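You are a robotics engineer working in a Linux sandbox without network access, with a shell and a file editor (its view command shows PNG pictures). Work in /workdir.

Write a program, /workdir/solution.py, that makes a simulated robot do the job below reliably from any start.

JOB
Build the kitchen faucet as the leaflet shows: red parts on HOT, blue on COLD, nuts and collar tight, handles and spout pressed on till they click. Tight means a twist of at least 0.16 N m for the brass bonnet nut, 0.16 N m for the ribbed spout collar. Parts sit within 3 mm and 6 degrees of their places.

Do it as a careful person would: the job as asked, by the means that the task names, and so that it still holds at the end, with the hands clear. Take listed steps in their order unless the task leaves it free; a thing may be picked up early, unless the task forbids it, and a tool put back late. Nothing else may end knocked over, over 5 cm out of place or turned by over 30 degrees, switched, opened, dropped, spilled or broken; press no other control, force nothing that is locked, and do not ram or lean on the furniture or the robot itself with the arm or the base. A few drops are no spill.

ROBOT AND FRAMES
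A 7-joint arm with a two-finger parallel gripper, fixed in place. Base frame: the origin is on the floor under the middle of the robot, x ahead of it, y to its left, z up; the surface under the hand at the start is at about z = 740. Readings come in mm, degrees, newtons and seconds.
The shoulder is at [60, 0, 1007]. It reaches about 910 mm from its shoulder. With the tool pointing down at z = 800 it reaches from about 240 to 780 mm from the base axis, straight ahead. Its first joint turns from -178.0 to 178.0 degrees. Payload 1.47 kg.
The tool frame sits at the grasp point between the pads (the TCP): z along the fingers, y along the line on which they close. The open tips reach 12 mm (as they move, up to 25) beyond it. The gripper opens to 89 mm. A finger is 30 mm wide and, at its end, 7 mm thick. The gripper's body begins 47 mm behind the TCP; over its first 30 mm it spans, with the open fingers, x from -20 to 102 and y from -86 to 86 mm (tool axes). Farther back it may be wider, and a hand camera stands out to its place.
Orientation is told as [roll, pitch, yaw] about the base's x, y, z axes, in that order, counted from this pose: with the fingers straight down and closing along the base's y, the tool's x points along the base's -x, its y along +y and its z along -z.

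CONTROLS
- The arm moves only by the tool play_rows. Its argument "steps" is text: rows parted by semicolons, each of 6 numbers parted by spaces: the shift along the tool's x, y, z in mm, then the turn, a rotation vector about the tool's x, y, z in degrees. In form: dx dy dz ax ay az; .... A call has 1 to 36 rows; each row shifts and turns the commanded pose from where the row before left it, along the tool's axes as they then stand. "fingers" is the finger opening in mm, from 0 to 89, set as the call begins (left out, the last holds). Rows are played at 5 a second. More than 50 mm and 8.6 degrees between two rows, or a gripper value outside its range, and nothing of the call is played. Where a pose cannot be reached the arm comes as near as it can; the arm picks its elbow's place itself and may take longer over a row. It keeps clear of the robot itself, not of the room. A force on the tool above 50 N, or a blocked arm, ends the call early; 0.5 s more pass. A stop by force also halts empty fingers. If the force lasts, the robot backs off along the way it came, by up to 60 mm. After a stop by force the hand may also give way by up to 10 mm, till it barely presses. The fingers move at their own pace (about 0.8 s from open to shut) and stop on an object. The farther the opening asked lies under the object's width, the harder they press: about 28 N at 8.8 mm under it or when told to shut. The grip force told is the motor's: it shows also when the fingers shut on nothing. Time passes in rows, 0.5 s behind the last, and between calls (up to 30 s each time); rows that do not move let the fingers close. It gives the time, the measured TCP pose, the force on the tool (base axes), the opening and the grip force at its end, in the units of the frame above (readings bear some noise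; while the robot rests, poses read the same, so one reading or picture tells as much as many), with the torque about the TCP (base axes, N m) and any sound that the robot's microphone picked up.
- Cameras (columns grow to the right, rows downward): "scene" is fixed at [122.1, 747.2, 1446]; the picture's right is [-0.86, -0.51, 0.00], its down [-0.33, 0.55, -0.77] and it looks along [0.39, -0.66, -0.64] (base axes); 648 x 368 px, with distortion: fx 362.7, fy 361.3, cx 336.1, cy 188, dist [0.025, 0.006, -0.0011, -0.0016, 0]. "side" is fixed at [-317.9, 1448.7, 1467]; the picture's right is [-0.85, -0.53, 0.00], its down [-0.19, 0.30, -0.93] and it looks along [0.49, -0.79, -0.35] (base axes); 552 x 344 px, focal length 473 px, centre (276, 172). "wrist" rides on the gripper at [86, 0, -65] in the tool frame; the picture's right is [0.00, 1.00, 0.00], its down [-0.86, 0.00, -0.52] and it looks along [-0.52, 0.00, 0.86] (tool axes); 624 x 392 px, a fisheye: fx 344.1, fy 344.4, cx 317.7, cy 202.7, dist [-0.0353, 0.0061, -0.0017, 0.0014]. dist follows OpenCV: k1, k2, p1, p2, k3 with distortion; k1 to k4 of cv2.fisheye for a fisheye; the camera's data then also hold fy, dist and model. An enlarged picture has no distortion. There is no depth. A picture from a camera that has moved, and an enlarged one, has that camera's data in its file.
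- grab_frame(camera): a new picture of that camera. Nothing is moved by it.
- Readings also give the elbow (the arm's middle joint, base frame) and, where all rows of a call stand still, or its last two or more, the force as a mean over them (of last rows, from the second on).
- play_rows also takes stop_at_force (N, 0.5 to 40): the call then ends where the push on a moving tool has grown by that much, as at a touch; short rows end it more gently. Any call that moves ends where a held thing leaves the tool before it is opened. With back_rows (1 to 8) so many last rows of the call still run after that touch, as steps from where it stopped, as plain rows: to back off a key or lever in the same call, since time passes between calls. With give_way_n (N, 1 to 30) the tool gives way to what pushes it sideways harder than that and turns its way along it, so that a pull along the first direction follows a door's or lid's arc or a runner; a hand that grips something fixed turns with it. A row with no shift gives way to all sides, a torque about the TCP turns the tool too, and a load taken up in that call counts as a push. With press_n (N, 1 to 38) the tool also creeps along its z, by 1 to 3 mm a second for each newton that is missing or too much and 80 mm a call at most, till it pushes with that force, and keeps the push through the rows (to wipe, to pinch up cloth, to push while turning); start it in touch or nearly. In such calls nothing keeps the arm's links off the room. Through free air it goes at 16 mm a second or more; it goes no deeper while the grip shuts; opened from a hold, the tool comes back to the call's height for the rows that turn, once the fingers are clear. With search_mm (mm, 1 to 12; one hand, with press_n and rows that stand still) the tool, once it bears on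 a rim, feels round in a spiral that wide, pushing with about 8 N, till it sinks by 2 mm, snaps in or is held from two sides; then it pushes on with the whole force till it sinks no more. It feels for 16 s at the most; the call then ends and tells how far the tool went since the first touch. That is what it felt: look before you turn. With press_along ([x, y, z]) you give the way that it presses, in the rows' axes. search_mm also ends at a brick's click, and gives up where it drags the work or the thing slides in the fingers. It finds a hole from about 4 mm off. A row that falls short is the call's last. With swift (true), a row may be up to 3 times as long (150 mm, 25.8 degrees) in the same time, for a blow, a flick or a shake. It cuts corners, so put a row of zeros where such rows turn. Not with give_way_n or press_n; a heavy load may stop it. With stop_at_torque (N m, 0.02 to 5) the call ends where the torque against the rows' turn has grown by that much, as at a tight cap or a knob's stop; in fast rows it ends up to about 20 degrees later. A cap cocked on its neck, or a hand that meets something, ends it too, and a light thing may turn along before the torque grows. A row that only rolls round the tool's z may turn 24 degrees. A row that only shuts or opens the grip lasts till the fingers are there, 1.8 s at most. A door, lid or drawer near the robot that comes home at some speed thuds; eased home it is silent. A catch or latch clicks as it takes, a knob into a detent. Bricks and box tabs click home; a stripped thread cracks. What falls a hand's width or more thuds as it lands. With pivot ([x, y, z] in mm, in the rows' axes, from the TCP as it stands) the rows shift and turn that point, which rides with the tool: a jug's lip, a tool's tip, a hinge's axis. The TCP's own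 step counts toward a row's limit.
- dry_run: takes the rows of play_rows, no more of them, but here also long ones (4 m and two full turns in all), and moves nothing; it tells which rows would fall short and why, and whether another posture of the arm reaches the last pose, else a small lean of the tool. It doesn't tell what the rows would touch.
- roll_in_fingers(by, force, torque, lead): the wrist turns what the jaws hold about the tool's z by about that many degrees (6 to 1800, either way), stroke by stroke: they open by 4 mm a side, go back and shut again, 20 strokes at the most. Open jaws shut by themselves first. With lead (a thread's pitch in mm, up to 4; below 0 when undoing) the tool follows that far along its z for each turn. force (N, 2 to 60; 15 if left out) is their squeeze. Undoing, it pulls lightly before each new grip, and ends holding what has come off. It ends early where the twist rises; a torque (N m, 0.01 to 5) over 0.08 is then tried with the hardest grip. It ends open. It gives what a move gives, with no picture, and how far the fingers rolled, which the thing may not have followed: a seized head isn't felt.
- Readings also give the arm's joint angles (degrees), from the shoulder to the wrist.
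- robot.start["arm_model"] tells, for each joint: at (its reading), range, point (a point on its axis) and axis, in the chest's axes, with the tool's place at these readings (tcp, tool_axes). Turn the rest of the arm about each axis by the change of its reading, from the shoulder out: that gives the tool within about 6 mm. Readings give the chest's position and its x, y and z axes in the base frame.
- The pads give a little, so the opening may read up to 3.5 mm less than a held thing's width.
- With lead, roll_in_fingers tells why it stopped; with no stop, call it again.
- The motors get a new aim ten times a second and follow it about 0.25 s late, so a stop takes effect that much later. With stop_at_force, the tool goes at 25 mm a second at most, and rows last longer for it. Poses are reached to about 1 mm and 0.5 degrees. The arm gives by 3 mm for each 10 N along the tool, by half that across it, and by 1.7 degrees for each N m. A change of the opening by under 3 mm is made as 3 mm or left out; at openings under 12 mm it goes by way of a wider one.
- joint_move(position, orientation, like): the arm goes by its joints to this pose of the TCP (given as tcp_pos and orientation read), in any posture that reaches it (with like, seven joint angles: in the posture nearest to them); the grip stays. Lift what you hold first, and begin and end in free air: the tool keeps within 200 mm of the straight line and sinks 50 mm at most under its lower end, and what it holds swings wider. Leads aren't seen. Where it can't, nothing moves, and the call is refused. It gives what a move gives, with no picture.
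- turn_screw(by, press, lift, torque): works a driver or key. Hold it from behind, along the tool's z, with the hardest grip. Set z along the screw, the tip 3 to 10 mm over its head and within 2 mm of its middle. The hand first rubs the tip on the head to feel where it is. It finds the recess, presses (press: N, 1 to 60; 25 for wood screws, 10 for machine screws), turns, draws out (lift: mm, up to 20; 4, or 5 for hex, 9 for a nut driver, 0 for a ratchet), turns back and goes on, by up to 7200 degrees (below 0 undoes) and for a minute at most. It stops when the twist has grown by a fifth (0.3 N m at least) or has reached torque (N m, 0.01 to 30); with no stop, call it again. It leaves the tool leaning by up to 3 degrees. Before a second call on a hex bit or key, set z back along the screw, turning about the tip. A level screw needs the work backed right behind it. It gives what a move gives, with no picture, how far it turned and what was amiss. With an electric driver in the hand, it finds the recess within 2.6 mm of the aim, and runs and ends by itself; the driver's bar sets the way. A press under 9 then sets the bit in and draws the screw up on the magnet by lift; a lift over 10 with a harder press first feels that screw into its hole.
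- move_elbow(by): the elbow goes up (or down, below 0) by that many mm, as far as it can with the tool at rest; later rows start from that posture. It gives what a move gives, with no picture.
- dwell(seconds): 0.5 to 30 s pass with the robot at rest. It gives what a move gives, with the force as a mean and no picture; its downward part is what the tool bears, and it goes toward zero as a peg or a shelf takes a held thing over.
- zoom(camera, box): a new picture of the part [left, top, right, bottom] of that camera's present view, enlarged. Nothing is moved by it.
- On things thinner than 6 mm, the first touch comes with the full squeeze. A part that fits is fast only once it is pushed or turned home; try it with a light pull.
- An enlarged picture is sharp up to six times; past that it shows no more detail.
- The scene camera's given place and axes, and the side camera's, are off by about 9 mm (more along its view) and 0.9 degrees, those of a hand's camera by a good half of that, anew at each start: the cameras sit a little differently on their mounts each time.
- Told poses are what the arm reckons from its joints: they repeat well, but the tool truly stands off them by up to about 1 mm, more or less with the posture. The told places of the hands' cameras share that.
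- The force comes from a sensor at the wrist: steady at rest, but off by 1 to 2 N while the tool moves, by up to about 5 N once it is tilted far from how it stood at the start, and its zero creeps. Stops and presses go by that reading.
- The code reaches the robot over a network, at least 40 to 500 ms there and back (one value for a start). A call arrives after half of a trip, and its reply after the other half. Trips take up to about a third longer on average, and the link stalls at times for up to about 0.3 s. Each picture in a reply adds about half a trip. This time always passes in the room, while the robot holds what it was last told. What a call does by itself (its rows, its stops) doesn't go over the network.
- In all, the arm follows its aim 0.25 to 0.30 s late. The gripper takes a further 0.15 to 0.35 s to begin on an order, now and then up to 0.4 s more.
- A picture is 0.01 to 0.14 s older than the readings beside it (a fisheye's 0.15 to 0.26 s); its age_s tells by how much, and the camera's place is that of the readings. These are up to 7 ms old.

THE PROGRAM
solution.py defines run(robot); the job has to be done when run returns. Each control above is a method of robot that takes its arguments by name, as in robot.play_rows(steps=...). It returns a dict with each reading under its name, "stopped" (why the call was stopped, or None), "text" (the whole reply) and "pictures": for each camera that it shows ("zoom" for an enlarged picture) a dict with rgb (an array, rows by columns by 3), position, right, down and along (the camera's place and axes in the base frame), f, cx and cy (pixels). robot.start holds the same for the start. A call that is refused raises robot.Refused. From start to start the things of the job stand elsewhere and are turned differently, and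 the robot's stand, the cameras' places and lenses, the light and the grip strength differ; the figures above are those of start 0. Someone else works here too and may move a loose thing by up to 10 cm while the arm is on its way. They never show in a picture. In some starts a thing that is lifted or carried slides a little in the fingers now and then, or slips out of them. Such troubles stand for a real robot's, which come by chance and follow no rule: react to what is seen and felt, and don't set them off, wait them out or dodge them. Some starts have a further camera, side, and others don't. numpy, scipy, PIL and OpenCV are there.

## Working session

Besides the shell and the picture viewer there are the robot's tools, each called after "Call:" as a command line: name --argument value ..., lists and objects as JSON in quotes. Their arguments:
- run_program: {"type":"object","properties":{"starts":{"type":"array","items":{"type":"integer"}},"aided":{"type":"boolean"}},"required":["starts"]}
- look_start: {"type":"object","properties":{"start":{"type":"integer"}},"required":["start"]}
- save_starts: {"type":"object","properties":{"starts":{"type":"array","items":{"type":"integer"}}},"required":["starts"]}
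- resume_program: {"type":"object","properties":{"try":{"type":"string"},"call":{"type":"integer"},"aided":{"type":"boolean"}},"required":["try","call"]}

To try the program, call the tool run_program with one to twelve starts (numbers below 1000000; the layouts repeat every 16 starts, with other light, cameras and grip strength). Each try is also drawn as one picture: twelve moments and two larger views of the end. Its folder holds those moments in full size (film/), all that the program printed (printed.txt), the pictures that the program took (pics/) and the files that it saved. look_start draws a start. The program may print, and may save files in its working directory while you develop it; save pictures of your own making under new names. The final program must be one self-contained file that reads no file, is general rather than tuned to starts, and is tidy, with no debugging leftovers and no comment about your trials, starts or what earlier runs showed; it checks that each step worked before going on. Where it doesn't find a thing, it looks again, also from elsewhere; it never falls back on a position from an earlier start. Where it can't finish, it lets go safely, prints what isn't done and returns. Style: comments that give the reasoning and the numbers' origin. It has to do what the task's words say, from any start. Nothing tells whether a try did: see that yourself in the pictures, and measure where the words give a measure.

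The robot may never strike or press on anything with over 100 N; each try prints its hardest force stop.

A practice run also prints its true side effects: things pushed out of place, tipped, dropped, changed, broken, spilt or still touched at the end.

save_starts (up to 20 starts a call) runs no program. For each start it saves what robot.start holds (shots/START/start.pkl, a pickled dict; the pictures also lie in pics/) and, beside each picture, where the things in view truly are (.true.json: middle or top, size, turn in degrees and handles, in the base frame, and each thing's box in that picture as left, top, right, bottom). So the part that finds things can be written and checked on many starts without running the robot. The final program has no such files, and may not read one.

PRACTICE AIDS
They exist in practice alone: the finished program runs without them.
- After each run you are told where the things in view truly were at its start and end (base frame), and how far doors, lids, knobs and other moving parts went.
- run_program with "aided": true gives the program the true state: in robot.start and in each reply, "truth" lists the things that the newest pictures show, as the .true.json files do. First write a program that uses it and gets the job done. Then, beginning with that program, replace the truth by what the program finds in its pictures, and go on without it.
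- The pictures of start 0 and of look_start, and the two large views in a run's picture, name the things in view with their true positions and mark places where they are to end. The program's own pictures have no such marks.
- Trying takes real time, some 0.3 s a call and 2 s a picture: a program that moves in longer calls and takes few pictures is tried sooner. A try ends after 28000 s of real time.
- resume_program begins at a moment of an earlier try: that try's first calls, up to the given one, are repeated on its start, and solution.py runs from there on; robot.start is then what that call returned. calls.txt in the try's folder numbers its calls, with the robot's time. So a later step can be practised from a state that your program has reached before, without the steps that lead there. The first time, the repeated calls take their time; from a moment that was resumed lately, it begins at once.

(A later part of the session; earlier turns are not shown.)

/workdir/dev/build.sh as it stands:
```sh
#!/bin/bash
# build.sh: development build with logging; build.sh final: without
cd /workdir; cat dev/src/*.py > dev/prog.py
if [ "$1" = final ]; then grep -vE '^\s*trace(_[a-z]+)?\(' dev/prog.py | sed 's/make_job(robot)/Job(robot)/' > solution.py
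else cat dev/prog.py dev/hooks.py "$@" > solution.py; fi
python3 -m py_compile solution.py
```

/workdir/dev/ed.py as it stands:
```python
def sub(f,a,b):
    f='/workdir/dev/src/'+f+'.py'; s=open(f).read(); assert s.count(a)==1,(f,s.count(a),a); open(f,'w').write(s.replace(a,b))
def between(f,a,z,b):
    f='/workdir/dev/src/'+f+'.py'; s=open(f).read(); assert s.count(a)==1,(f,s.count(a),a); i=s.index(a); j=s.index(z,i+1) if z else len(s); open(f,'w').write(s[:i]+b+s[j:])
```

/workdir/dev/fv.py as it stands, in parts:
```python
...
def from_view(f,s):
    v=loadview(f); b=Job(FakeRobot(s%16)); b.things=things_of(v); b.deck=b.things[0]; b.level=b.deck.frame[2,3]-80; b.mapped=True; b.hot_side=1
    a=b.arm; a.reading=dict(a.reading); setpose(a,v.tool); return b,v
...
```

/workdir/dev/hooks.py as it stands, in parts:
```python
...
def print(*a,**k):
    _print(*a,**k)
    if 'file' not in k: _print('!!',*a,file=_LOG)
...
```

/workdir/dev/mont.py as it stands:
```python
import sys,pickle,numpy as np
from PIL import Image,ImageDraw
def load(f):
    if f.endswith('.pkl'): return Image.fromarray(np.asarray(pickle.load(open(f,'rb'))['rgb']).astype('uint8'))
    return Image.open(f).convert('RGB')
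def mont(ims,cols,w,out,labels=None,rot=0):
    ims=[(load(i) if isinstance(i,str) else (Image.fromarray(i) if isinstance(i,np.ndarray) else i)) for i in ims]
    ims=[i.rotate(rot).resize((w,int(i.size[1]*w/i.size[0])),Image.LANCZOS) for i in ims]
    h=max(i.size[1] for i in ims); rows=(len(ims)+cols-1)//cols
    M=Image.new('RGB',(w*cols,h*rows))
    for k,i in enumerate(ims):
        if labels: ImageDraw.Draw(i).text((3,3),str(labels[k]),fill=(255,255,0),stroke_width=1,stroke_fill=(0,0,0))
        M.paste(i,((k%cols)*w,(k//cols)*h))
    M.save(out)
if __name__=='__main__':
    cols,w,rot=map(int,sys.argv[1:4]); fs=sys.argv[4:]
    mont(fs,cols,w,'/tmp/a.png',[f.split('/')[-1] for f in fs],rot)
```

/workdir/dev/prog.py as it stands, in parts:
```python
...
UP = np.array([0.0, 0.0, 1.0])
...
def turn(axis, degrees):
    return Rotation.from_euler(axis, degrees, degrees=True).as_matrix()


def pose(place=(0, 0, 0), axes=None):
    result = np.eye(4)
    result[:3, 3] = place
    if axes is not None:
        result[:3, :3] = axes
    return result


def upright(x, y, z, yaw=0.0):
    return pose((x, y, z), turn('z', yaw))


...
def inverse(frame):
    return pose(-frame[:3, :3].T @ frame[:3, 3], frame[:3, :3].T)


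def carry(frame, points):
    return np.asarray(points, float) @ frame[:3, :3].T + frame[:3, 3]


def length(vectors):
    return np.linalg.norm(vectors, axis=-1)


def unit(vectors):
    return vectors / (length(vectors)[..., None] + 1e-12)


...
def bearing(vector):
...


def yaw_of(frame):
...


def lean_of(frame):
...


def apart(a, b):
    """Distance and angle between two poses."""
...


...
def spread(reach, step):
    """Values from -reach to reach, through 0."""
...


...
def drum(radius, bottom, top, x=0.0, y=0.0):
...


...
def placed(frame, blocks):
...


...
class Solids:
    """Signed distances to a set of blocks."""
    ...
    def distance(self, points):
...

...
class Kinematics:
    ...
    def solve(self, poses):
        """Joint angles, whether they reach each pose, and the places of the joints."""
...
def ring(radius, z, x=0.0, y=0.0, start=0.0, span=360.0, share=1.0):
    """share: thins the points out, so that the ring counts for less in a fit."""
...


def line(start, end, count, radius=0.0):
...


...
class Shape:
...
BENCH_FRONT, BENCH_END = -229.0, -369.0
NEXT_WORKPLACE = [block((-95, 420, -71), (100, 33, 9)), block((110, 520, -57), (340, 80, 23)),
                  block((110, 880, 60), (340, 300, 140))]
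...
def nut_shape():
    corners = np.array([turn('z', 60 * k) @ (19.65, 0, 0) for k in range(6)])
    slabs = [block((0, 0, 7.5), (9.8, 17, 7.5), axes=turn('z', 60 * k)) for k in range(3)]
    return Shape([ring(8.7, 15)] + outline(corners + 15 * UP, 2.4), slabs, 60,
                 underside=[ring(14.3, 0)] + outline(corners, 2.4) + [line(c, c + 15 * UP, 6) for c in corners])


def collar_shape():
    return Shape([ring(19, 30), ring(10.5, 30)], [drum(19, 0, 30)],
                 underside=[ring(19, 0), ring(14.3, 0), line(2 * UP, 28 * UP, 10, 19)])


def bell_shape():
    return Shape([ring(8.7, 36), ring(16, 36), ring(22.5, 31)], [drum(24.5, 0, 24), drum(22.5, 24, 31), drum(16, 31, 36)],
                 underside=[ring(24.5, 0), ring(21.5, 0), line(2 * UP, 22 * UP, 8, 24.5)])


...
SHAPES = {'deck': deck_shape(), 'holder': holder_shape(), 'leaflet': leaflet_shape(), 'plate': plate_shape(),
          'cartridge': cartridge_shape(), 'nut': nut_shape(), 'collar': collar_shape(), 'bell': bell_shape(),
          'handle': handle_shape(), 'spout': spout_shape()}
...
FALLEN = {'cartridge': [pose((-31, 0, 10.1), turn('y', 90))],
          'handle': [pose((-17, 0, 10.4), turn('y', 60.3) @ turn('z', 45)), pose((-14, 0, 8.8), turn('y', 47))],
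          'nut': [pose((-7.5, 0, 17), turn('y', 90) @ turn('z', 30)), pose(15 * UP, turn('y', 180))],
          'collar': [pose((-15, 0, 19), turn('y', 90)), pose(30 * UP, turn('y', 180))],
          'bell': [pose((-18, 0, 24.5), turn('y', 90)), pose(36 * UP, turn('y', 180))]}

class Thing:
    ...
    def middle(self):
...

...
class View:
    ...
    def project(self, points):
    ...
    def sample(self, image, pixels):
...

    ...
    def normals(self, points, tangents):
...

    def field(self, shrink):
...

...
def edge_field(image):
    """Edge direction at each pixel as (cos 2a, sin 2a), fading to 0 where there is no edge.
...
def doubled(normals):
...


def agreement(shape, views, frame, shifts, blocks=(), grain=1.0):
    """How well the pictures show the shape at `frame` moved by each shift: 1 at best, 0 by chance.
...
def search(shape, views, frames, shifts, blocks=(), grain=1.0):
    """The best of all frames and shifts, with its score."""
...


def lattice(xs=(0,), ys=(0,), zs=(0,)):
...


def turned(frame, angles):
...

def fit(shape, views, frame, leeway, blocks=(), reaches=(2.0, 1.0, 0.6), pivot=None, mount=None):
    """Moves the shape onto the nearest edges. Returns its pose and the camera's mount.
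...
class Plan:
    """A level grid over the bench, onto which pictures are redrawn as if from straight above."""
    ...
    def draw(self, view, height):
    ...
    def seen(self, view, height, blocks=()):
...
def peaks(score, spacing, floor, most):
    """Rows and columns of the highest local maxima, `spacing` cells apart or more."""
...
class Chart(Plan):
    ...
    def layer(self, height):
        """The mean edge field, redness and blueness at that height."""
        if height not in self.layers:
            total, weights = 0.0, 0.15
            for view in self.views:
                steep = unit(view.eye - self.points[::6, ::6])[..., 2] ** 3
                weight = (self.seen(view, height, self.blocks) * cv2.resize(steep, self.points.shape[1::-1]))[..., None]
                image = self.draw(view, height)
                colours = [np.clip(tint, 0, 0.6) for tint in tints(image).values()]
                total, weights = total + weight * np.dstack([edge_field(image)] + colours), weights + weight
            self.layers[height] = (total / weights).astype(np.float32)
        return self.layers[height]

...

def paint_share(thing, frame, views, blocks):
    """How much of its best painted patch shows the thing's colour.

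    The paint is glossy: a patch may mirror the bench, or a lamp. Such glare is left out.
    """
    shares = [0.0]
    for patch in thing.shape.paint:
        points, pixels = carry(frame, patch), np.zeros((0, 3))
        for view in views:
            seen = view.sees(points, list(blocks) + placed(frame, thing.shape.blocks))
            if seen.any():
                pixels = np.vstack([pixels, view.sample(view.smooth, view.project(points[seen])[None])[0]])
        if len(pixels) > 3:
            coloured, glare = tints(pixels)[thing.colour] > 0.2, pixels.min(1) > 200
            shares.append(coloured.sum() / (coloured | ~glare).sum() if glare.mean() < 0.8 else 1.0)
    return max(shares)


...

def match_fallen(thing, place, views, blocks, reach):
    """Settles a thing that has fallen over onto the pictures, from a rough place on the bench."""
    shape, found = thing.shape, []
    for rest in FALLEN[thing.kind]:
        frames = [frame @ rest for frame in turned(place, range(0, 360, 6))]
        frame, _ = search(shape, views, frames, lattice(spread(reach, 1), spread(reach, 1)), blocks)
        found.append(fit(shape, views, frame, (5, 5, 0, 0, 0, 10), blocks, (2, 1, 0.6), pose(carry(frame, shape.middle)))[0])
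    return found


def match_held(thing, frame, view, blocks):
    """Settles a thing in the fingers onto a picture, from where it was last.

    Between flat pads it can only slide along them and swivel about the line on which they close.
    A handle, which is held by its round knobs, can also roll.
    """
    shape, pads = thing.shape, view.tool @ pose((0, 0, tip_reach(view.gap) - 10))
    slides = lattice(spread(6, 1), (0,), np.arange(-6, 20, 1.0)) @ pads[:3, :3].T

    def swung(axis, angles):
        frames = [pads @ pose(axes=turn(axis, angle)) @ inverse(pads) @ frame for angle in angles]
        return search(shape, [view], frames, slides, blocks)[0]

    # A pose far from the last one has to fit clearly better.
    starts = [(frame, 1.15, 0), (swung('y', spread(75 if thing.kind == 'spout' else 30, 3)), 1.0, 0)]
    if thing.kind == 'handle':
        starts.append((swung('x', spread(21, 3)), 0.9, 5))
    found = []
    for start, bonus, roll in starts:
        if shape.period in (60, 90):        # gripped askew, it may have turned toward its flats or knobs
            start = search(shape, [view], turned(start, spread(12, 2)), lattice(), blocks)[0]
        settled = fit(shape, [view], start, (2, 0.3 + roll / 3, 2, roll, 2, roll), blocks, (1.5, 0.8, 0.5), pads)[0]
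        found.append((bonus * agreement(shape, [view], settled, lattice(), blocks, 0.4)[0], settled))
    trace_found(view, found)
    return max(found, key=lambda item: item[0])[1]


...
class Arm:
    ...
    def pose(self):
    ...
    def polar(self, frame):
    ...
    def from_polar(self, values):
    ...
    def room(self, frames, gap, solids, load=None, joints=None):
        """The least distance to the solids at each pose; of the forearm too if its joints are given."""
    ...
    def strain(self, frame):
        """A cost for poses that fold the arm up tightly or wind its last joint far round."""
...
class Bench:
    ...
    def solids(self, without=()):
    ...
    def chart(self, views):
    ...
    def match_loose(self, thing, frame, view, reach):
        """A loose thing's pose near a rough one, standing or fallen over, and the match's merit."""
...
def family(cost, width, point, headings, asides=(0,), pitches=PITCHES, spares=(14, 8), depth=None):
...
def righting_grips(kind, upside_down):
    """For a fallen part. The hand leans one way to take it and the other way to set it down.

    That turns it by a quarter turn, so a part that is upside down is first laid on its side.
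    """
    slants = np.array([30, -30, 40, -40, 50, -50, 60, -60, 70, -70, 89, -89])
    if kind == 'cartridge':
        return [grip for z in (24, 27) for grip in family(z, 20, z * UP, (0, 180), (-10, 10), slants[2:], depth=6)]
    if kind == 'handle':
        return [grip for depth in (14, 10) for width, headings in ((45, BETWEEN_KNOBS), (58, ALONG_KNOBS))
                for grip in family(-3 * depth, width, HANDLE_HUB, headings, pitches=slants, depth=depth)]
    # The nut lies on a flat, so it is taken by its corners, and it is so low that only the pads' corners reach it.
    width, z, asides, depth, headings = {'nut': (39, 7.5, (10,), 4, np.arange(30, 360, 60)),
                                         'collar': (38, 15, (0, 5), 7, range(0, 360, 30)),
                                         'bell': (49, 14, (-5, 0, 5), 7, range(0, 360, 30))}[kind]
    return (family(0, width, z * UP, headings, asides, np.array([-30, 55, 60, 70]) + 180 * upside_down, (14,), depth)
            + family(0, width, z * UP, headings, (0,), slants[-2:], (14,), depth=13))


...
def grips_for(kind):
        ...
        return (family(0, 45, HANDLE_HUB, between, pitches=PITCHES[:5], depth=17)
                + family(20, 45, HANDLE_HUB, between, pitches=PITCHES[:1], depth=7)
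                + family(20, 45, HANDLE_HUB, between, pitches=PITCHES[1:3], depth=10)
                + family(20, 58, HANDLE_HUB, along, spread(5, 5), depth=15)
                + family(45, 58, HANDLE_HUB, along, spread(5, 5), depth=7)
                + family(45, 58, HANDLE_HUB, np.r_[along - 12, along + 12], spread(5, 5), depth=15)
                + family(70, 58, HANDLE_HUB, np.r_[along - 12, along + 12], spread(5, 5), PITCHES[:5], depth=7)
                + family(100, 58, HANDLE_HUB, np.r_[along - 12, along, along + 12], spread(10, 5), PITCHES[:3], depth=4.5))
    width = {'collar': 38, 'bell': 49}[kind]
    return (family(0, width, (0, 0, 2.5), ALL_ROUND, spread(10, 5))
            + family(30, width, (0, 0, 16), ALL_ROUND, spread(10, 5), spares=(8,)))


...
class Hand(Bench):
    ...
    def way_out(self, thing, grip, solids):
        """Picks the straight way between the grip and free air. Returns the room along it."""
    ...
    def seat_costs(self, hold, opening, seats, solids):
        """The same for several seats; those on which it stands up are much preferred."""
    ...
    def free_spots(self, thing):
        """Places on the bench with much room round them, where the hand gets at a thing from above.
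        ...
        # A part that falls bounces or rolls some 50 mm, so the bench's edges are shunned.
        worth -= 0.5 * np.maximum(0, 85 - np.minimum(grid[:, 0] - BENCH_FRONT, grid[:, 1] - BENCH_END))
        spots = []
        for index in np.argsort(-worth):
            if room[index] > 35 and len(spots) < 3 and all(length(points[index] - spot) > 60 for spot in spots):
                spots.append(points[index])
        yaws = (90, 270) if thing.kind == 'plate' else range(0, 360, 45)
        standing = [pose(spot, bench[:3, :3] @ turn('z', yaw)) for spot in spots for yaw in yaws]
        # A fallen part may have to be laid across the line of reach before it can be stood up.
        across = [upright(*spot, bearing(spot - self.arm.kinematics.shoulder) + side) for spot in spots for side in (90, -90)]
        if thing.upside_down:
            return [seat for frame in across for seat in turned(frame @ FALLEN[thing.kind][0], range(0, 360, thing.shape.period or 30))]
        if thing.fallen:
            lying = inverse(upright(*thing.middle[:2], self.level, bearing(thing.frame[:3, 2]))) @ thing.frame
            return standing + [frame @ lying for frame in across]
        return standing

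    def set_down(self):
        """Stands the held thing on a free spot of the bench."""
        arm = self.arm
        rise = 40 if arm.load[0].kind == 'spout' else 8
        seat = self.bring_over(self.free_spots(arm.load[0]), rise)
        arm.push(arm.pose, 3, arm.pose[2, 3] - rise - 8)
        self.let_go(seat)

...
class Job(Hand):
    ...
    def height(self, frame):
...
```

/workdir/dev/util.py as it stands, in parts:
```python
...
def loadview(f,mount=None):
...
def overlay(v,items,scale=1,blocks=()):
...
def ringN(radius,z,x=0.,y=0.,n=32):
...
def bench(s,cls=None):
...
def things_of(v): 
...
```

View /tmp/a.png

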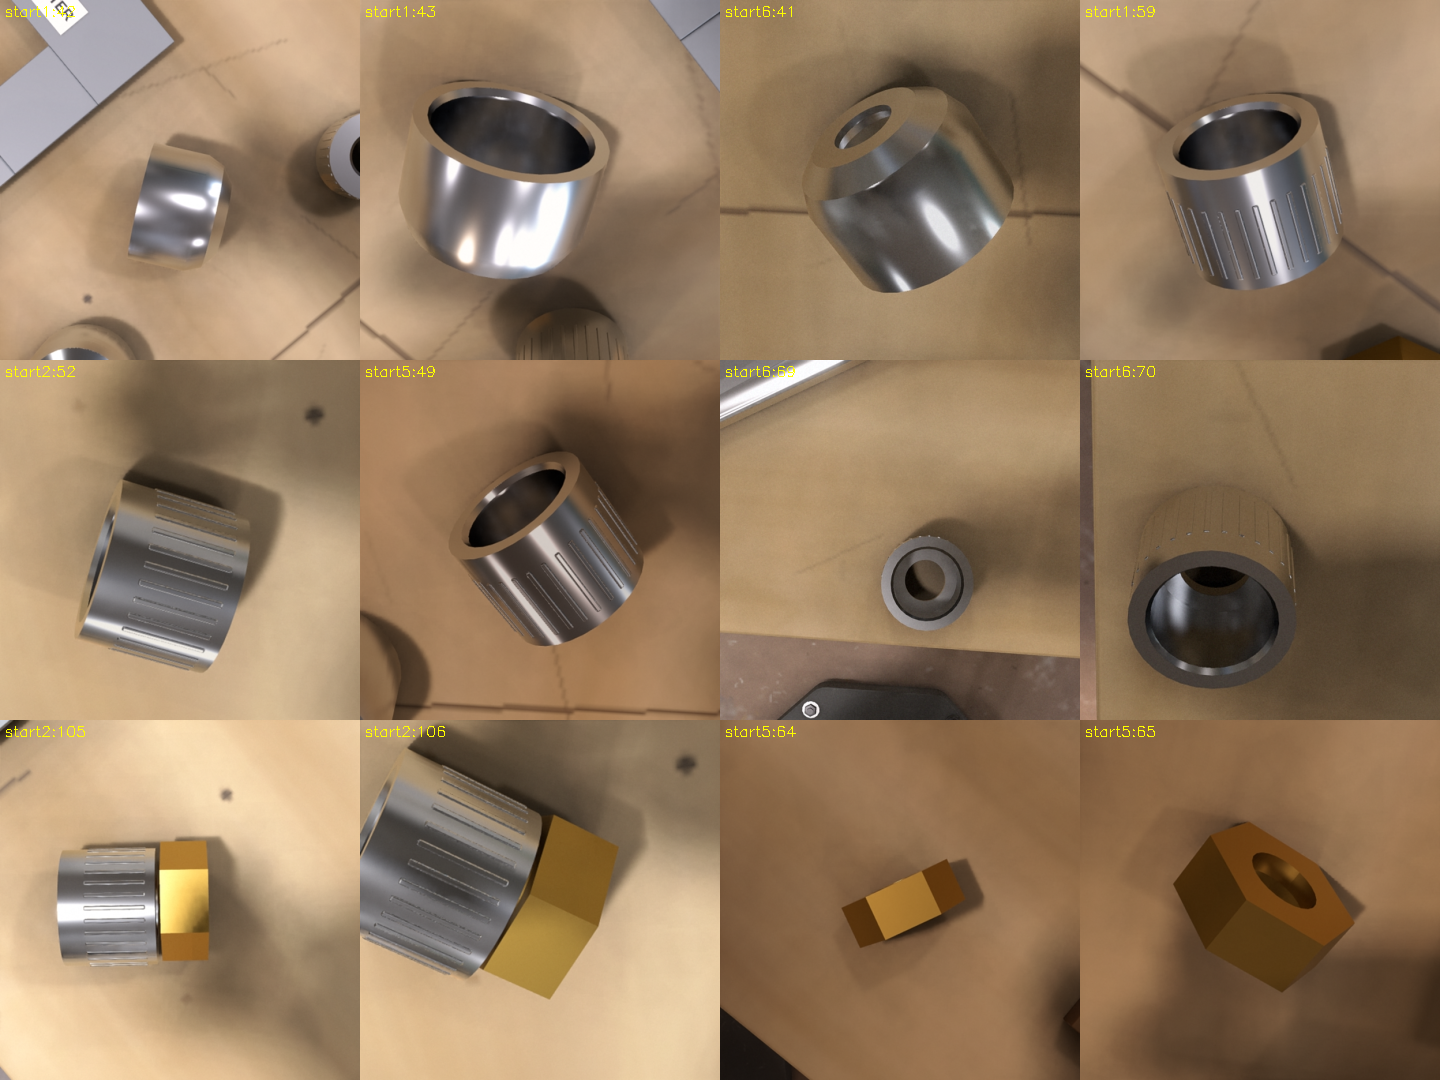

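```bash
cd /workdir/dev; cat > y.py <<'EOF'
from util import *
import sys
def seg(a,b,n,r=0): return line(a,b,n,r)
def cone(r0,r1,z0,z1,n=10):
    P,T,R=line(z0*UP,z1*UP,n,1); return P,T,r0+(r1-r0)*(P[:,2]-z0)/(z1-z0)
cases=[('038_start1',38,'bell'),('038_start6',36,'bell'),('038_start1',54,'collar'),('038_start2',47,'collar'),('038_start5',44,'collar'),('038_start6',52,'collar'),('038_start6',65,'collar'),('038_start5',60,'nut')]
out={}
for run,n,kind in cases:
    V=[loadview(f'../runs/{run}/view{k:03d}.pkl') for k in range(n,n+6)]
    T=things_of(V[-1]); t=[x for x in T if x.kind==kind and x.frame is not None and x.fallen][0]; lvl=T[0].frame[2,3]-80
    f,_=search(t.shape,V,[pose(t.middle,turn('z',a))@pose(-t.middle)@t.frame for a in spread(10,2)],lattice(spread(12,1),spread(12,1)))
    f=fit(t.shape,V,f,(3,3,2,3,3,3),reaches=(2,1.2,.8),pivot=pose(carry(f,t.shape.middle)))[0]
    out[run,n]=(kind,f,lvl)
    print(run,n,kind,'moved',(f-t.frame)[:3,3],'lean',round(lean_of(f),1),'mid z',round(carry(f,t.shape.middle)[2]-lvl,1),[round(agreement(t.shape,[v],f,lattice())[0],2) for v in V])
pickle.dump(out,open('/tmp/poses.pkl','wb'))
ims=[]
for (run,n),(kind,f,lvl) in out.items():
    v=loadview(f'../runs/{run}/view{n+5:03d}.pkl'); im=overlay(v,[(SHAPES[kind],f)]); ims.append(cv2.resize(im,(380,380),interpolation=cv2.INTER_AREA))
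cv2.imwrite('/tmp/a.png',np.vstack([np.hstack(ims[:4]),np.hstack(ims[4:])])[...,::-1])
EOF
python3 y.py
```

```text
038_start1 38 bell moved [-6.9  -6.1  -0.07] lean 90.6 mid z 24.2 [np.float64(0.37), np.float64(0.43), np.float64(0.51), np.float64(0.25), np.float64(0.59), np.float64(0.54)]
038_start6 36 bell moved [0.78 0.72 0.9 ] lean 90.0 mid z 25.4 [np.float64(0.51), np.float64(0.43), np.float64(0.38), np.float64(0.53), np.float64(0.49), np.float64(0.54)]
038_start1 54 collar moved [-1.59 -2.75 -0.17] lean 90.0 mid z 18.8 [np.float64(0.3), np.float64(0.37), np.float64(0.55), np.float64(0.38), np.float64(0.43), np.float64(0.44)]
038_start2 47 collar moved [ 1.54 -8.46 -0.69] lean 89.8 mid z 18.4 [np.float64(0.33), np.float64(0.32), np.float64(0.61), np.float64(0.48), np.float64(0.57), np.float64(0.58)]
038_start5 44 collar moved [ 0.9   0.54 -0.41] lean 90.1 mid z 18.6 [np.float64(0.54), np.float64(0.48), np.float64(0.53), np.float64(0.39), np.float64(0.56), np.float64(0.56)]
038_start6 52 collar moved [ 0.65  1.48 -0.59] lean 90.0 mid z 18.4 [np.float64(0.43), np.float64(0.3), np.float64(0.27), np.float64(0.52), np.float64(0.46), np.float64(0.55)]
038_start6 65 collar moved [  2.16 -11.61  -0.32] lean 177.8 mid z 14.7 [np.float64(0.27), np.float64(0.25), np.float64(0.19), np.float64(0.3), np.float64(0.41), np.float64(0.25)]
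038_start5 60 nut moved [ 1.17 -0.43 -1.55] lean 90.0 mid z 15.4 [np.float64(0.46), np.float64(0.59), np.float64(0.71), np.float64(0.53), np.float64(0.8), np.float64(0.74)]
```

View /tmp/a.png

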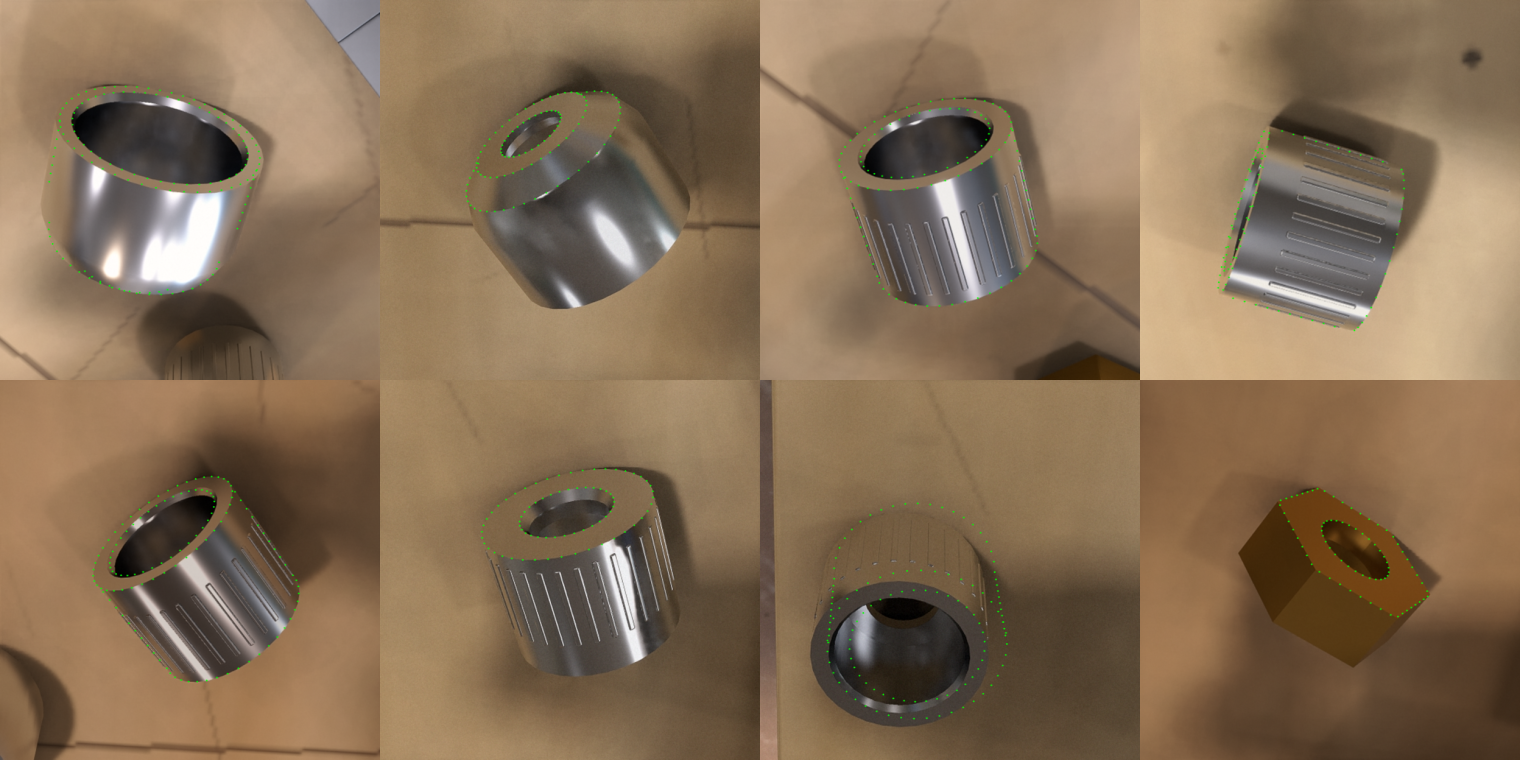

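```bash
cd /workdir/dev; cat > y.py <<'EOF'
from util import *
out=pickle.load(open('/tmp/poses.pkl','rb'))
def V(run,n): return loadview(f'../runs/{run}/view{n:03d}.pkl')
# radial profile of edge agreement on the bottom face
def profile(v,f,z,rs):
    o=[]
    for r in rs:
        P,T,_=ringN(r,z,n=72); px,nm=v.normals(carry(f,P),T@f[:3,:3].T)
        o.append((v.sample(v.field(1),px[None])[0]*doubled(nm)).sum(1).mean())
    o=np.array(o); return [(round(float(rs[i]),1),round(float(o[i]),2)) for i in range(1,len(o)-1) if o[i]>o[i-1] and o[i]>=o[i+1] and o[i]>.2]
for key,n in ((('038_start1',38),43),(('038_start1',54),59),(('038_start5',44),49)):
    kind,f,l=out[key]; v=V(key[0],n); f=fit(SHAPES[kind],[v],f,(1,1,.5,1,1,1),reaches=(1,.6))[0]
    print(kind,profile(v,f,0,np.arange(10,28,.1)))
sh=Shape([ring(19,0)],[drum(19,0,30)])
for n in (69,70):
    v=V('038_start6',n); kind,f,l=out['038_start6',65]; f=upright(*f[:2,3],l)@FALLEN['collar'][1]
    f,s=search(sh,[v],[f],lattice(spread(15,.5),spread(15,.5))); f=fit(sh,[v],f,(2,2,0,0,0,0))[0]; print('collar',f[:3,3],profile(v,f,0,np.arange(6,22,.1)),profile(v,f,27,np.arange(6,15,.1)))
sh=Shape([ring(24.7,0)],[drum(24.5,0,30)])
for n in (92,93,95):
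    v=V('037_start75',n); T=things_of(v); t=[x for x in T if x.kind=='bell' and not x.mounted][0]; f=t.frame@FALLEN['bell'][1]
    f,s=search(sh,[v],[f],lattice(spread(10,.5),spread(10,.5))); f=fit(sh,[v],f,(2,2,0,0,0,0))[0]; print('bell',f[:3,3],profile(v,f,0,np.arange(15,28,.1)))
kind,f,l=out['038_start5',60]; ims=[]
for n in (60,61,62,63):
    v=V('038_start5',n); c=v.project(f[:3,3]).astype(int); print(unit(carry(inverse(f),v.eye)))
    ims.append(cv2.resize(v.rgb[c[1]-30:c[1]+30,c[0]-30:c[0]+30],(300,300),interpolation=cv2.INTER_CUBIC))
for run,n in (('038_start2',107),('038_start5',59),('038_start2',100)):
    ims.append(cv2.resize(V(run,n).rgb,(300,300),interpolation=cv2.INTER_AREA))
ims.append(ims[0]*0)
cv2.imwrite('/tmp/a.png',np.vstack([np.hstack(ims[:4]),np.hstack(ims[4:])])[...,::-1])
EOF
python3 y.py
```

```text
bell [(21.5, 0.82), (25.2, 0.53)]
collar [(10.9, 0.24), (15.0, 0.77), (18.8, 0.59)]
collar [(15.0, 0.78), (18.9, 0.7)]
collar [319.85 289.39 770.32] [(6.6, 0.25), (9.7, 0.27), (13.9, 0.91), (15.0, 0.97), (18.9, 0.74)] [(8.9, 0.91), (13.3, 0.28), (14.3, 0.47)]
collar [319.95 289.21 770.32] [(12.9, 0.25), (15.0, 0.77), (18.9, 0.75)] [(8.5, 0.27)]
bell [563.12 511.91 775.9 ] [(19.7, 0.22), (21.0, 0.35), (22.2, 0.25), (24.8, 0.26), (25.9, 0.31)]
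bell [563.67 512.03 775.9 ] [(21.1, 0.23), (21.9, 0.25), (24.7, 0.3), (25.5, 0.34)]
bell [562.96 512.28 775.9 ] [(18.5, 0.22), (21.1, 0.22), (22.0, 0.26), (24.7, 0.3), (25.6, 0.36)]
[ 0.84 -0.54 -0.09]
[ 0.44 -0.84 -0.32]
[ 0.6  -0.7   0.37]
[ 0.83 -0.21 -0.52]
```

View /tmp/a.png

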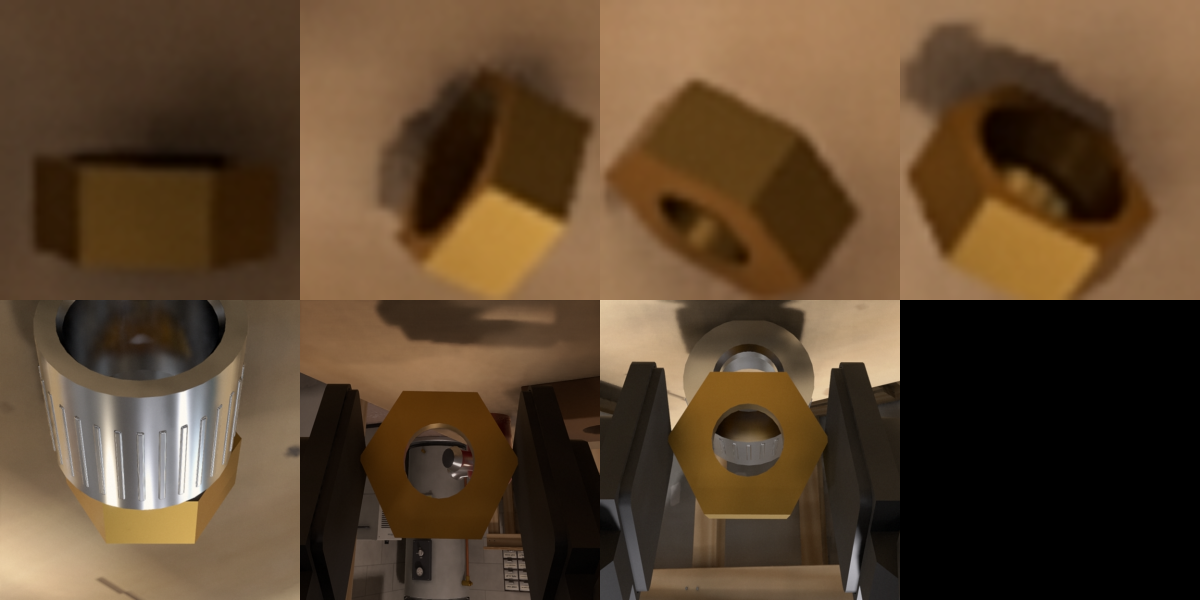

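```bash
cd /workdir/dev; cat > y.py <<'EOF'
from util import *
out=pickle.load(open('/tmp/poses.pkl','rb'))
def V(run,n): return loadview(f'../runs/{run}/view{n:03d}.pkl')
for key,ns in ((('038_start1',38),(42,43)),(('038_start6',36),(40,41))):
    kind,f,l=out[key]
    for n in ns:
        v=V(key[0],n); e=carry(inverse(f),v.eye); res=[]
        for z0 in (1,8,15,22):
            P,T,_=line(z0*UP,(z0+7)*UP,10); a=unit(np.cross(T,P-e)); rs=np.arange(21,28,.1); r=[]
            for sg in (1,-1):
                o=[]
                for q in rs:
                    px,nm=v.normals(carry(f,P+sg*q*a),T@f[:3,:3].T); o.append((v.sample(v.field(1),px[None])[0]*doubled(nm)).sum(1).mean())
                r.append((round(rs[np.argmax(o)],1),round(float(max(o)),2)))
            res.append(r)
        print(n,[(float(a[0]),a[1],float(b[0]),b[1]) for a,b in res])
ims=[]
for (run,n),(kind,f,lvl) in out.items():
    Vs=[V(run,k) for k in range(n,n+2)]; T=things_of(Vs[-1]); t=[x for x in T if x.kind==kind and x.frame is not None and x.fallen][0]
    blocks=[b for x in T if x is not t for b in x.blocks]+placed(T[0].frame,NEXT_WORKPLACE)
    c=carry(f,t.shape.middle); plan=Plan(upright(c[0],c[1],lvl),spread(200,1.5),spread(200,1.5)); tot=0; W=.15
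    for v in Vs:
        w=plan.seen(v,15,blocks); w=cv2.erode(w,np.ones((7,7),np.uint8)); im=np.log(plan.draw(v,15).astype(np.float32)+6)
        d=cv2.GaussianBlur(im,(0,0),1)-cv2.GaussianBlur(im,(0,0),3); tot=tot+w*np.minimum(length(d),.2); W=W+w
    s=cv2.GaussianBlur((tot/W).astype(np.float32),(0,0),8)
    pk=peaks(s,15,0.005,8); print(run,kind,[(int(length(plan.points[p][:2]-c[:2])),round(float(s[p]),3)) for p in pk])
    ims.append(np.vstack([plan.draw(Vs[0],15),np.dstack([np.clip(s*2500,0,255).astype('uint8')]*3)]))
cv2.imwrite('/tmp/a.png',np.vstack([np.hstack(ims[:4]),np.hstack(ims[4:])])[...,::-1])
EOF
python3 y.py
```

```text
42 [(24.9, 0.67, 24.8, 0.77), (25.0, 0.96, 26.3, 0.65), (25.0, 0.96, 26.3, 0.53), (24.9, 0.46, 21.4, 0.38)]
43 [(25.7, 0.63, 25.7, 0.37), (25.4, 0.53, 25.7, 0.3), (25.7, 0.6, 25.7, 0.71), (22.9, 0.61, 25.7, 0.74)]
40 [(25.6, 0.53, 25.5, 0.78), (25.6, 0.67, 25.5, 0.92), (21.0, 0.56, 25.6, 0.95), (22.9, 0.32, 25.5, 0.27)]
41 [(25.6, 0.93, 23.0, 0.57), (25.6, 0.93, 22.3, 0.53), (25.6, 0.89, 25.8, 0.46), (25.6, 0.22, 25.5, 0.24)]
038_start1 bell [(168, 0.144), (159, 0.135), (4, 0.133), (203, 0.107), (164, 0.089), (266, 0.075), (163, 0.069), (122, 0.049)]
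038_start6 bell [(132, 0.136), (107, 0.134), (10, 0.12), (183, 0.117), (264, 0.092), (176, 0.085), (224, 0.084), (105, 0.082)]
038_start1 collar [(84, 0.143), (0, 0.116), (89, 0.085), (167, 0.079), (166, 0.068), (192, 0.064), (224, 0.063), (122, 0.061)]
038_start2 collar [(120, 0.143), (0, 0.123), (129, 0.109), (221, 0.101), (210, 0.083), (195, 0.081), (213, 0.074), (118, 0.074)]
038_start5 collar [(129, 0.141), (164, 0.132), (9, 0.127), (132, 0.106), (224, 0.1), (175, 0.099), (239, 0.078), (148, 0.07)]
038_start6 collar [(93, 0.137), (125, 0.118), (4, 0.117), (201, 0.113), (215, 0.109), (150, 0.108), (134, 0.1), (158, 0.1)]
038_start6 collar [(200, 0.137), (129, 0.136), (10, 0.132), (141, 0.123), (145, 0.106), (99, 0.101), (210, 0.1), (144, 0.093)]
038_start5 nut [(200, 0.132), (117, 0.13), (2, 0.127), (224, 0.124), (132, 0.123), (97, 0.117), (154, 0.111), (88, 0.108)]
```

View /tmp/a.png

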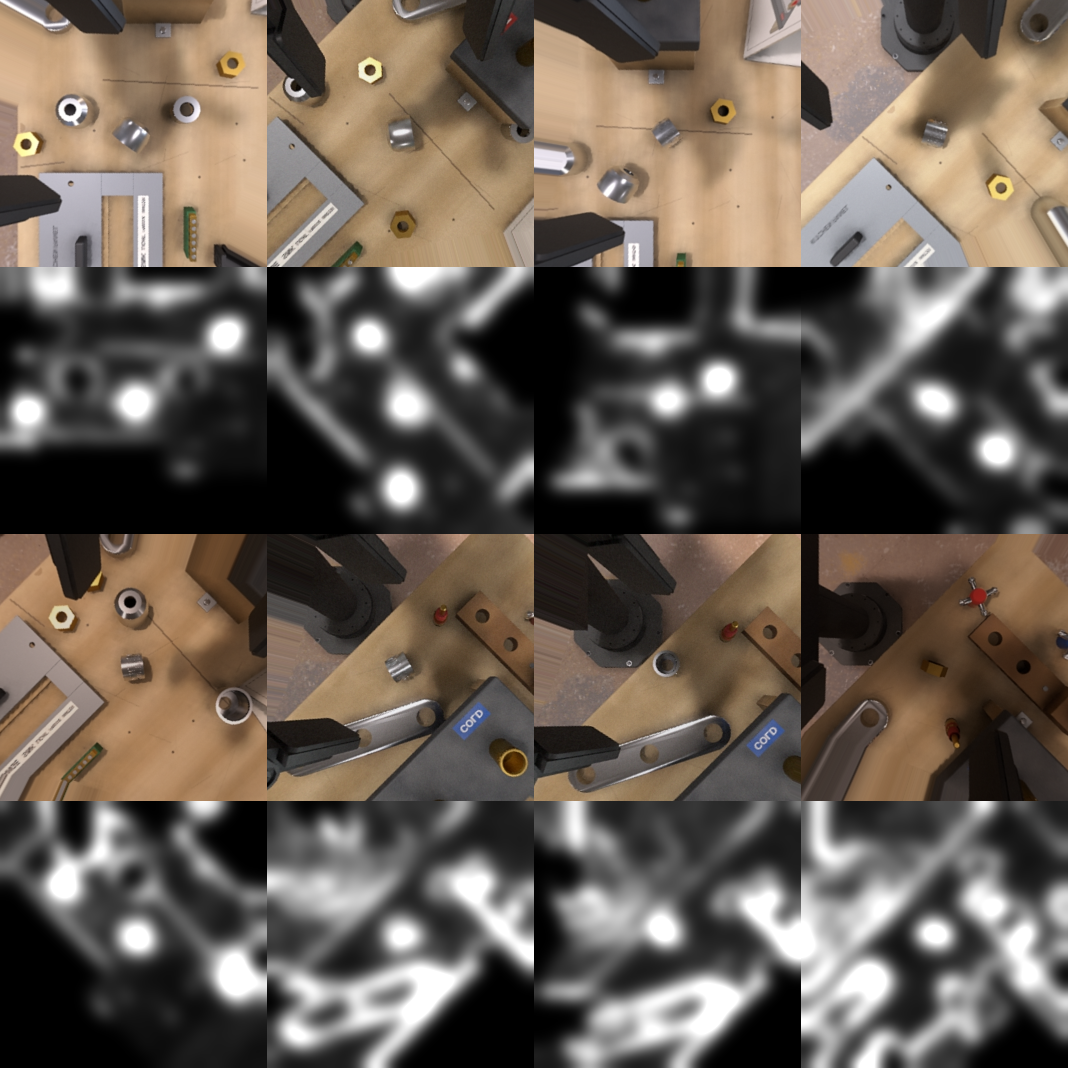

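```bash
cd /workdir/dev; grep -h -A1 "in hand bell" ../runs/036_start6[45]/log.txt | head -3; python3 - <<'EOF'
import sys; sys.path.insert(0,'.')
from util import *
for r in ('036_start64','036_start65','036_start70'):
    for f in sorted(glob.glob(f'../runs/{r}/view*.pkl')):
        d=pickle.load(open(f,'rb'))
        if d['load'] and d['load'][0]=='bell': print(r,d['gap'],end='; ')
EOF
cat > x.py <<'EOF'
from ed import *
sub('30_shapes','underside=[ring(14.3, 0)] +','underside=[ring(15, 0)] +')
sub('30_shapes','underside=[ring(19, 0), ring(14.3, 0),','underside=[ring(19, 0), ring(15, 0),')
sub('30_shapes','[drum(24.5, 0, 24), drum(22.5, 24, 31), drum(16, 31, 36)]','[drum(25.2, 0, 24), drum(22.5, 24, 31), drum(16, 31, 36)]')
sub('30_shapes','underside=[ring(24.5, 0), ring(21.5, 0), line(2 * UP, 22 * UP, 8, 24.5)]','underside=[ring(25.3, 0), ring(21.5, 0), line(UP, 23 * UP, 8, 25.5)]')
sub('30_shapes','pose((-18, 0, 24.5), turn','pose((-18, 0, 25.2), turn')
sub('70_grips',"'bell': (49, 14,","'bell': (50, 14,")
sub('70_grips',"{'collar': 38, 'bell': 49}","{'collar': 38, 'bell': 50}")
sub('70_grips','''            + family(0, width, z * UP, headings, (0,), slants[-2:], (14,), depth=13))''','''            + family(90, width, z * UP, headings, (0,), (180,) if upside_down else (89,), (14,), depth=5.5 if upside_down else 13))''')
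sub('45_finding','''        """The mean edge field, redness and blueness at that height."""''','''        """The mean edge field, redness, blueness and contrast at that height."""''')
sub('45_finding','''                total, weights = total + weight * np.dstack([edge_field(image)] + colours), weights + weight
''','''                levels = np.log(image.astype(np.float32) + 6)
                contrast = np.minimum(length(cv2.GaussianBlur(levels, (0, 0), 1) - cv2.GaussianBlur(levels, (0, 0), 3)), 0.2)
                total, weights = total + weight * np.dstack([edge_field(image), *colours, contrast]), weights + weight
''')
sub('45_finding','''

def paint_share(''','''
    def by_contrast(self):
        """Rough frames under whatever stands out from the wood: a part reads about 0.12, a seam 0.03."""
        contrast = cv2.GaussianBlur(self.layer(12)[..., 4], (0, 0), 8)
        return [pose(self.points[spot], self.frame[:3, :3]) for spot in peaks(contrast, 12, 0.06, 60)]


def paint_share(''')
between('45_finding','def match_fallen(','def match_held(','''def match_fallen(thing, place, views, blocks, reach):
    """Settles a thing that has fallen over onto the pictures in each of its rests, from a rough place on the bench."""
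    shape, found = thing.shape, []
    for rest in FALLEN[thing.kind]:
        period = shape.period if lean_of(rest) > 160 else 360
        frames = [frame @ rest for frame in turned(place, range(0, int(period) or 1, 6))]
        frame, _ = search(shape, views, frames, lattice(spread(reach, 1), spread(reach, 1)), blocks)
        leeway = (5, 5, 0, 0, 0, 10 if period else 0)
        found.append(fit(shape, views, frame, leeway, blocks, (2, 1, 0.6), pose(carry(frame, shape.middle)))[0])
    return found


''')
between('80_hand','''        # A fallen part may have to be laid across''','    def set_down(self):','''        if not thing.fallen:
            return standing
        # A fallen part may have to be carried off as it lies, and laid across the line of reach, before it can be turned up.
        across = [upright(*spot, bearing(spot - self.arm.kinematics.shoulder) + side) for spot in spots for side in (90, -90)]
        as_it_lies = inverse(upright(*thing.middle[:2], self.level, bearing(thing.frame[:3, 2]))) @ thing.frame
        if not thing.upside_down:
            return standing + [frame @ as_it_lies for frame in across]
        rolls = range(0, 360, int(thing.shape.period) or 30)
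        return [seat for frame in across for rest in FALLEN[thing.kind] for seat in turned(frame @ rest, rolls)]

''')
EOF
python3 x.py; ./build.sh; cat > y.py <<'EOF'
from fv import *
out=pickle.load(open('/tmp/poses.pkl','rb')); rng=np.random.default_rng(0)
for (run,n),(kind,f,lvl) in out.items():
    s=int(run.split('start')[1]); b,v=from_view(f'../runs/{run}/view{n+4:03d}.pkl',s)
    t=[x for x in b.things if x.kind==kind and x.frame is not None and x.fallen][0]; c=carry(f,t.shape.middle); t.frame=None
    Vs=[loadview(f'../runs/{run}/view{k:03d}.pkl') for k in (n,n+1)]; t0=time.time()
    fr=b.chart(Vs).by_contrast(); S=Solids(b.blocks()); D=inverse(b.deck.frame)
    fr=[g for g in fr if S.distance((g[:3,3]+8*UP)[None])[0]>12 and (D@g)[0,3]>BENCH_FRONT+10 and (D@g)[1,3]>BENCH_END+10]
    print(run,kind,[int(length(g[:2,3]-c[:2])) for g in fr],round(time.time()-t0,1),end=' | '); t0=time.time()
    g=min(fr,key=lambda g:length(g[:2,3]-c[:2]))
    prog.trace=lambda *a:print(*a,end=' ')
    g,m=b.match_loose(t,g,v,16); print('merit',round(m,2),'lean',round(lean_of(g)),'off',round(length(carry(g,t.shape.middle)-c),1),round(apart(pose(axes=Rotation.align_vectors([g[:3,2]],[f[:3,2]])[0].as_matrix()),pose())[1],1),round(time.time()-t0,1))
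for run,n,s in (('038_start1',64,1),('038_start6',85,6)):
    b,v=from_view(f'../runs/{run}/view{n:03d}.pkl',s); t=[x for x in b.things if x.kind=='nut'][0]; b.arm.obstacles=b.solids
    t.frame=v.tool@v.extra['load'][2]; t.frame=upright(*t.frame[:2,3],b.level,yaw_of(t.frame))@FALLEN['nut'][1]; seats=b.free_spots(t); S=b.solids([t]); print(carry(inverse(b.deck.frame),t.middle))
    for g in righting_grips('nut',True):
        if g.pitch==240:
            T=t.frame@g.hold; print(g.pitch,b.arm.polar(T).round(),b.arm.room([T],g.opening,S).round(1),b.arm.kinematics.solve([T])[1],round(b.way_out(t,g,S),1),round(min(b.seat_costs(g.hold,g.opening,seats,S))))  if np.isfinite(min(b.seat_costs(g.hold,g.opening,seats,S))) else print(g.pitch,'no seat')
EOF
python3 y.py
```

```text
  in hand bell 81 1.47 [0.83 0.72] [-0.23  0.05  0.41] [ 0.   -0.42 -0.  ]
  in hand bell 82 1.37 [0.83 0.72] [-0.09 -0.07  0.02] [ 0.   -0.05  0.  ]
      p [ 0.5  0.7 11.5] [-0.3 -0.5  1.1] 0.1
036_start64 50.4; 036_start64 50.4; 036_start64 50.4; 036_start64 50.4; 036_start65 50.9; 036_start65 50.9; 036_start65 49.6; 036_start65 49.6; 036_start70 50.7; 036_start70 50.7; 036_start70 50.4; 036_start70 50.4; 038_start1 bell [4, 177, 241] 0.5 |    rests [0.19 0.73 0.23] merit 1.37 lean 90 off 1.1 0.7 1.2
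038_start6 bell [9, 174, 258] 0.5 |    rests [0.21 0.49 0.27] merit 1.16 lean 90 off 4.4 0.6 1.2
038_start1 collar [1, 314, 159] 0.4 |    rests [0.14 0.5  0.2 ] merit 0.88 lean 90 off 5.9 90.5 1.2
038_start2 collar [1, 289, 236] 0.5 |    rests [0.21 0.52 0.22] merit 1.21 lean 90 off 4.4 89.8 1.3
038_start5 collar [9, 168, 143, 253, 205, 209, 183] 0.5 |    rests [0.19 0.6  0.19] merit 1.34 lean 90 off 3.4 87.2 1.1
038_start6 collar [4, 163, 227, 365, 399, 380] 0.5 |    rests [0.13 0.61 0.2 ] merit 1.06 lean 90 off 3.1 179.9 1.0
038_start6 collar [10, 248, 351, 318, 400] 0.5 |    rests [0.56 0.4  0.84] merit 1.67 lean 180 off 3.8 2.2 1.5
038_start5 nut [3, 122, 218] 0.7 |    rests [0.21 0.86 0.17] merit 1.81 lean 90 off 1.6 0.0 1.9
[ 81.63 351.38 -72.5 ]
240 [670.  43. 767. -28.  60.   0.] [-19.3] [False] -inf 4
240 [681.  44. 767. -89.  60.   0.] [-19.] [False] -inf 4
240 [ 692.   43.  767. -148.   60.    0.] [-35.] [False] -inf 4
240 [692.  42. 767. 153.  60.  -0.] [0.3] [False] -inf 4
240 [682.  42. 767.  93.  60.  -0.] [-4.1] [False] -inf 4
240 [671.  42. 767.  33.  60.  -0.] [-2.3] [False] -inf 4
[ 80.94 276.31 -72.5 ]
240 [756.  75. 766. -15.  60.   0.] [-13.6] [False] -inf 4
240 [765.  75. 766. -75.  60.   0.] [1.6] [False] -inf 4
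240 [ 777.   75.  766. -135.   60.    0.] [8.1] [False] -inf 4
240 [780.  74. 766. 166.  60.   0.] [-10.8] [False] -inf 4
240 [771.  74. 766. 106.  60.  -0.] [-32.6] [False] -inf 4
240 [760.  74. 766.  46.  60.  -0.] [-22.] [ True] -22.0 4
```

```bash
cd /workdir/dev; cat > y.py <<'EOF'
from fv import *
b,v=from_view('../runs/038_start1/view064.pkl',1); a=b.arm
H=np.arange(0,181,15)
for p in (60,-30):
    print('pitch',p,H)
    for r in range(320,760,40):
        F=a.from_polar([(r,30,767,h,p,0) for h in H]); ok=a.kinematics.solve(F)[1]
        print(r,' '.join('#' if o and a.strain(f)<15 else '+' if o else '.' for o,f in zip(ok,F)))
EOF
python3 y.py
```

```text
pitch 60 [  0  15  30  45  60  75  90 105 120 135 150 165 180]
320 . . . . . # # # # # . . .
360 . . . . # # # # # # . . .
400 . . . # # # # # # # # . .
440 . . . # # # # # # # # . .
480 . . . # # # # # # # # . .
520 . . . # # # # # # # . . .
560 . . . # # # # # # . . . .
600 . . . # # # # # . . . . .
640 . . . # # # # . . . . . .
680 . . . # # # . . . . . . .
720 . . . # # # . . . . . . .
pitch -30 [  0  15  30  45  60  75  90 105 120 135 150 165 180]
320 # # # # # # # # # # . . .
360 # # # # # # # # # # . . .
400 # # # # # # # # # # . . .
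440 # # # # # # # # # # . . .
480 # # # # # # # # # # . . .
520 # # # # # # # # # # . . .
560 # # # # # # # # # # . . .
600 . . # # # # # # # # . . .
640 . . . . # # # # # # . . .
680 . . . . . . # # # # # . .
720 . . . . . . . # # # # . .
```

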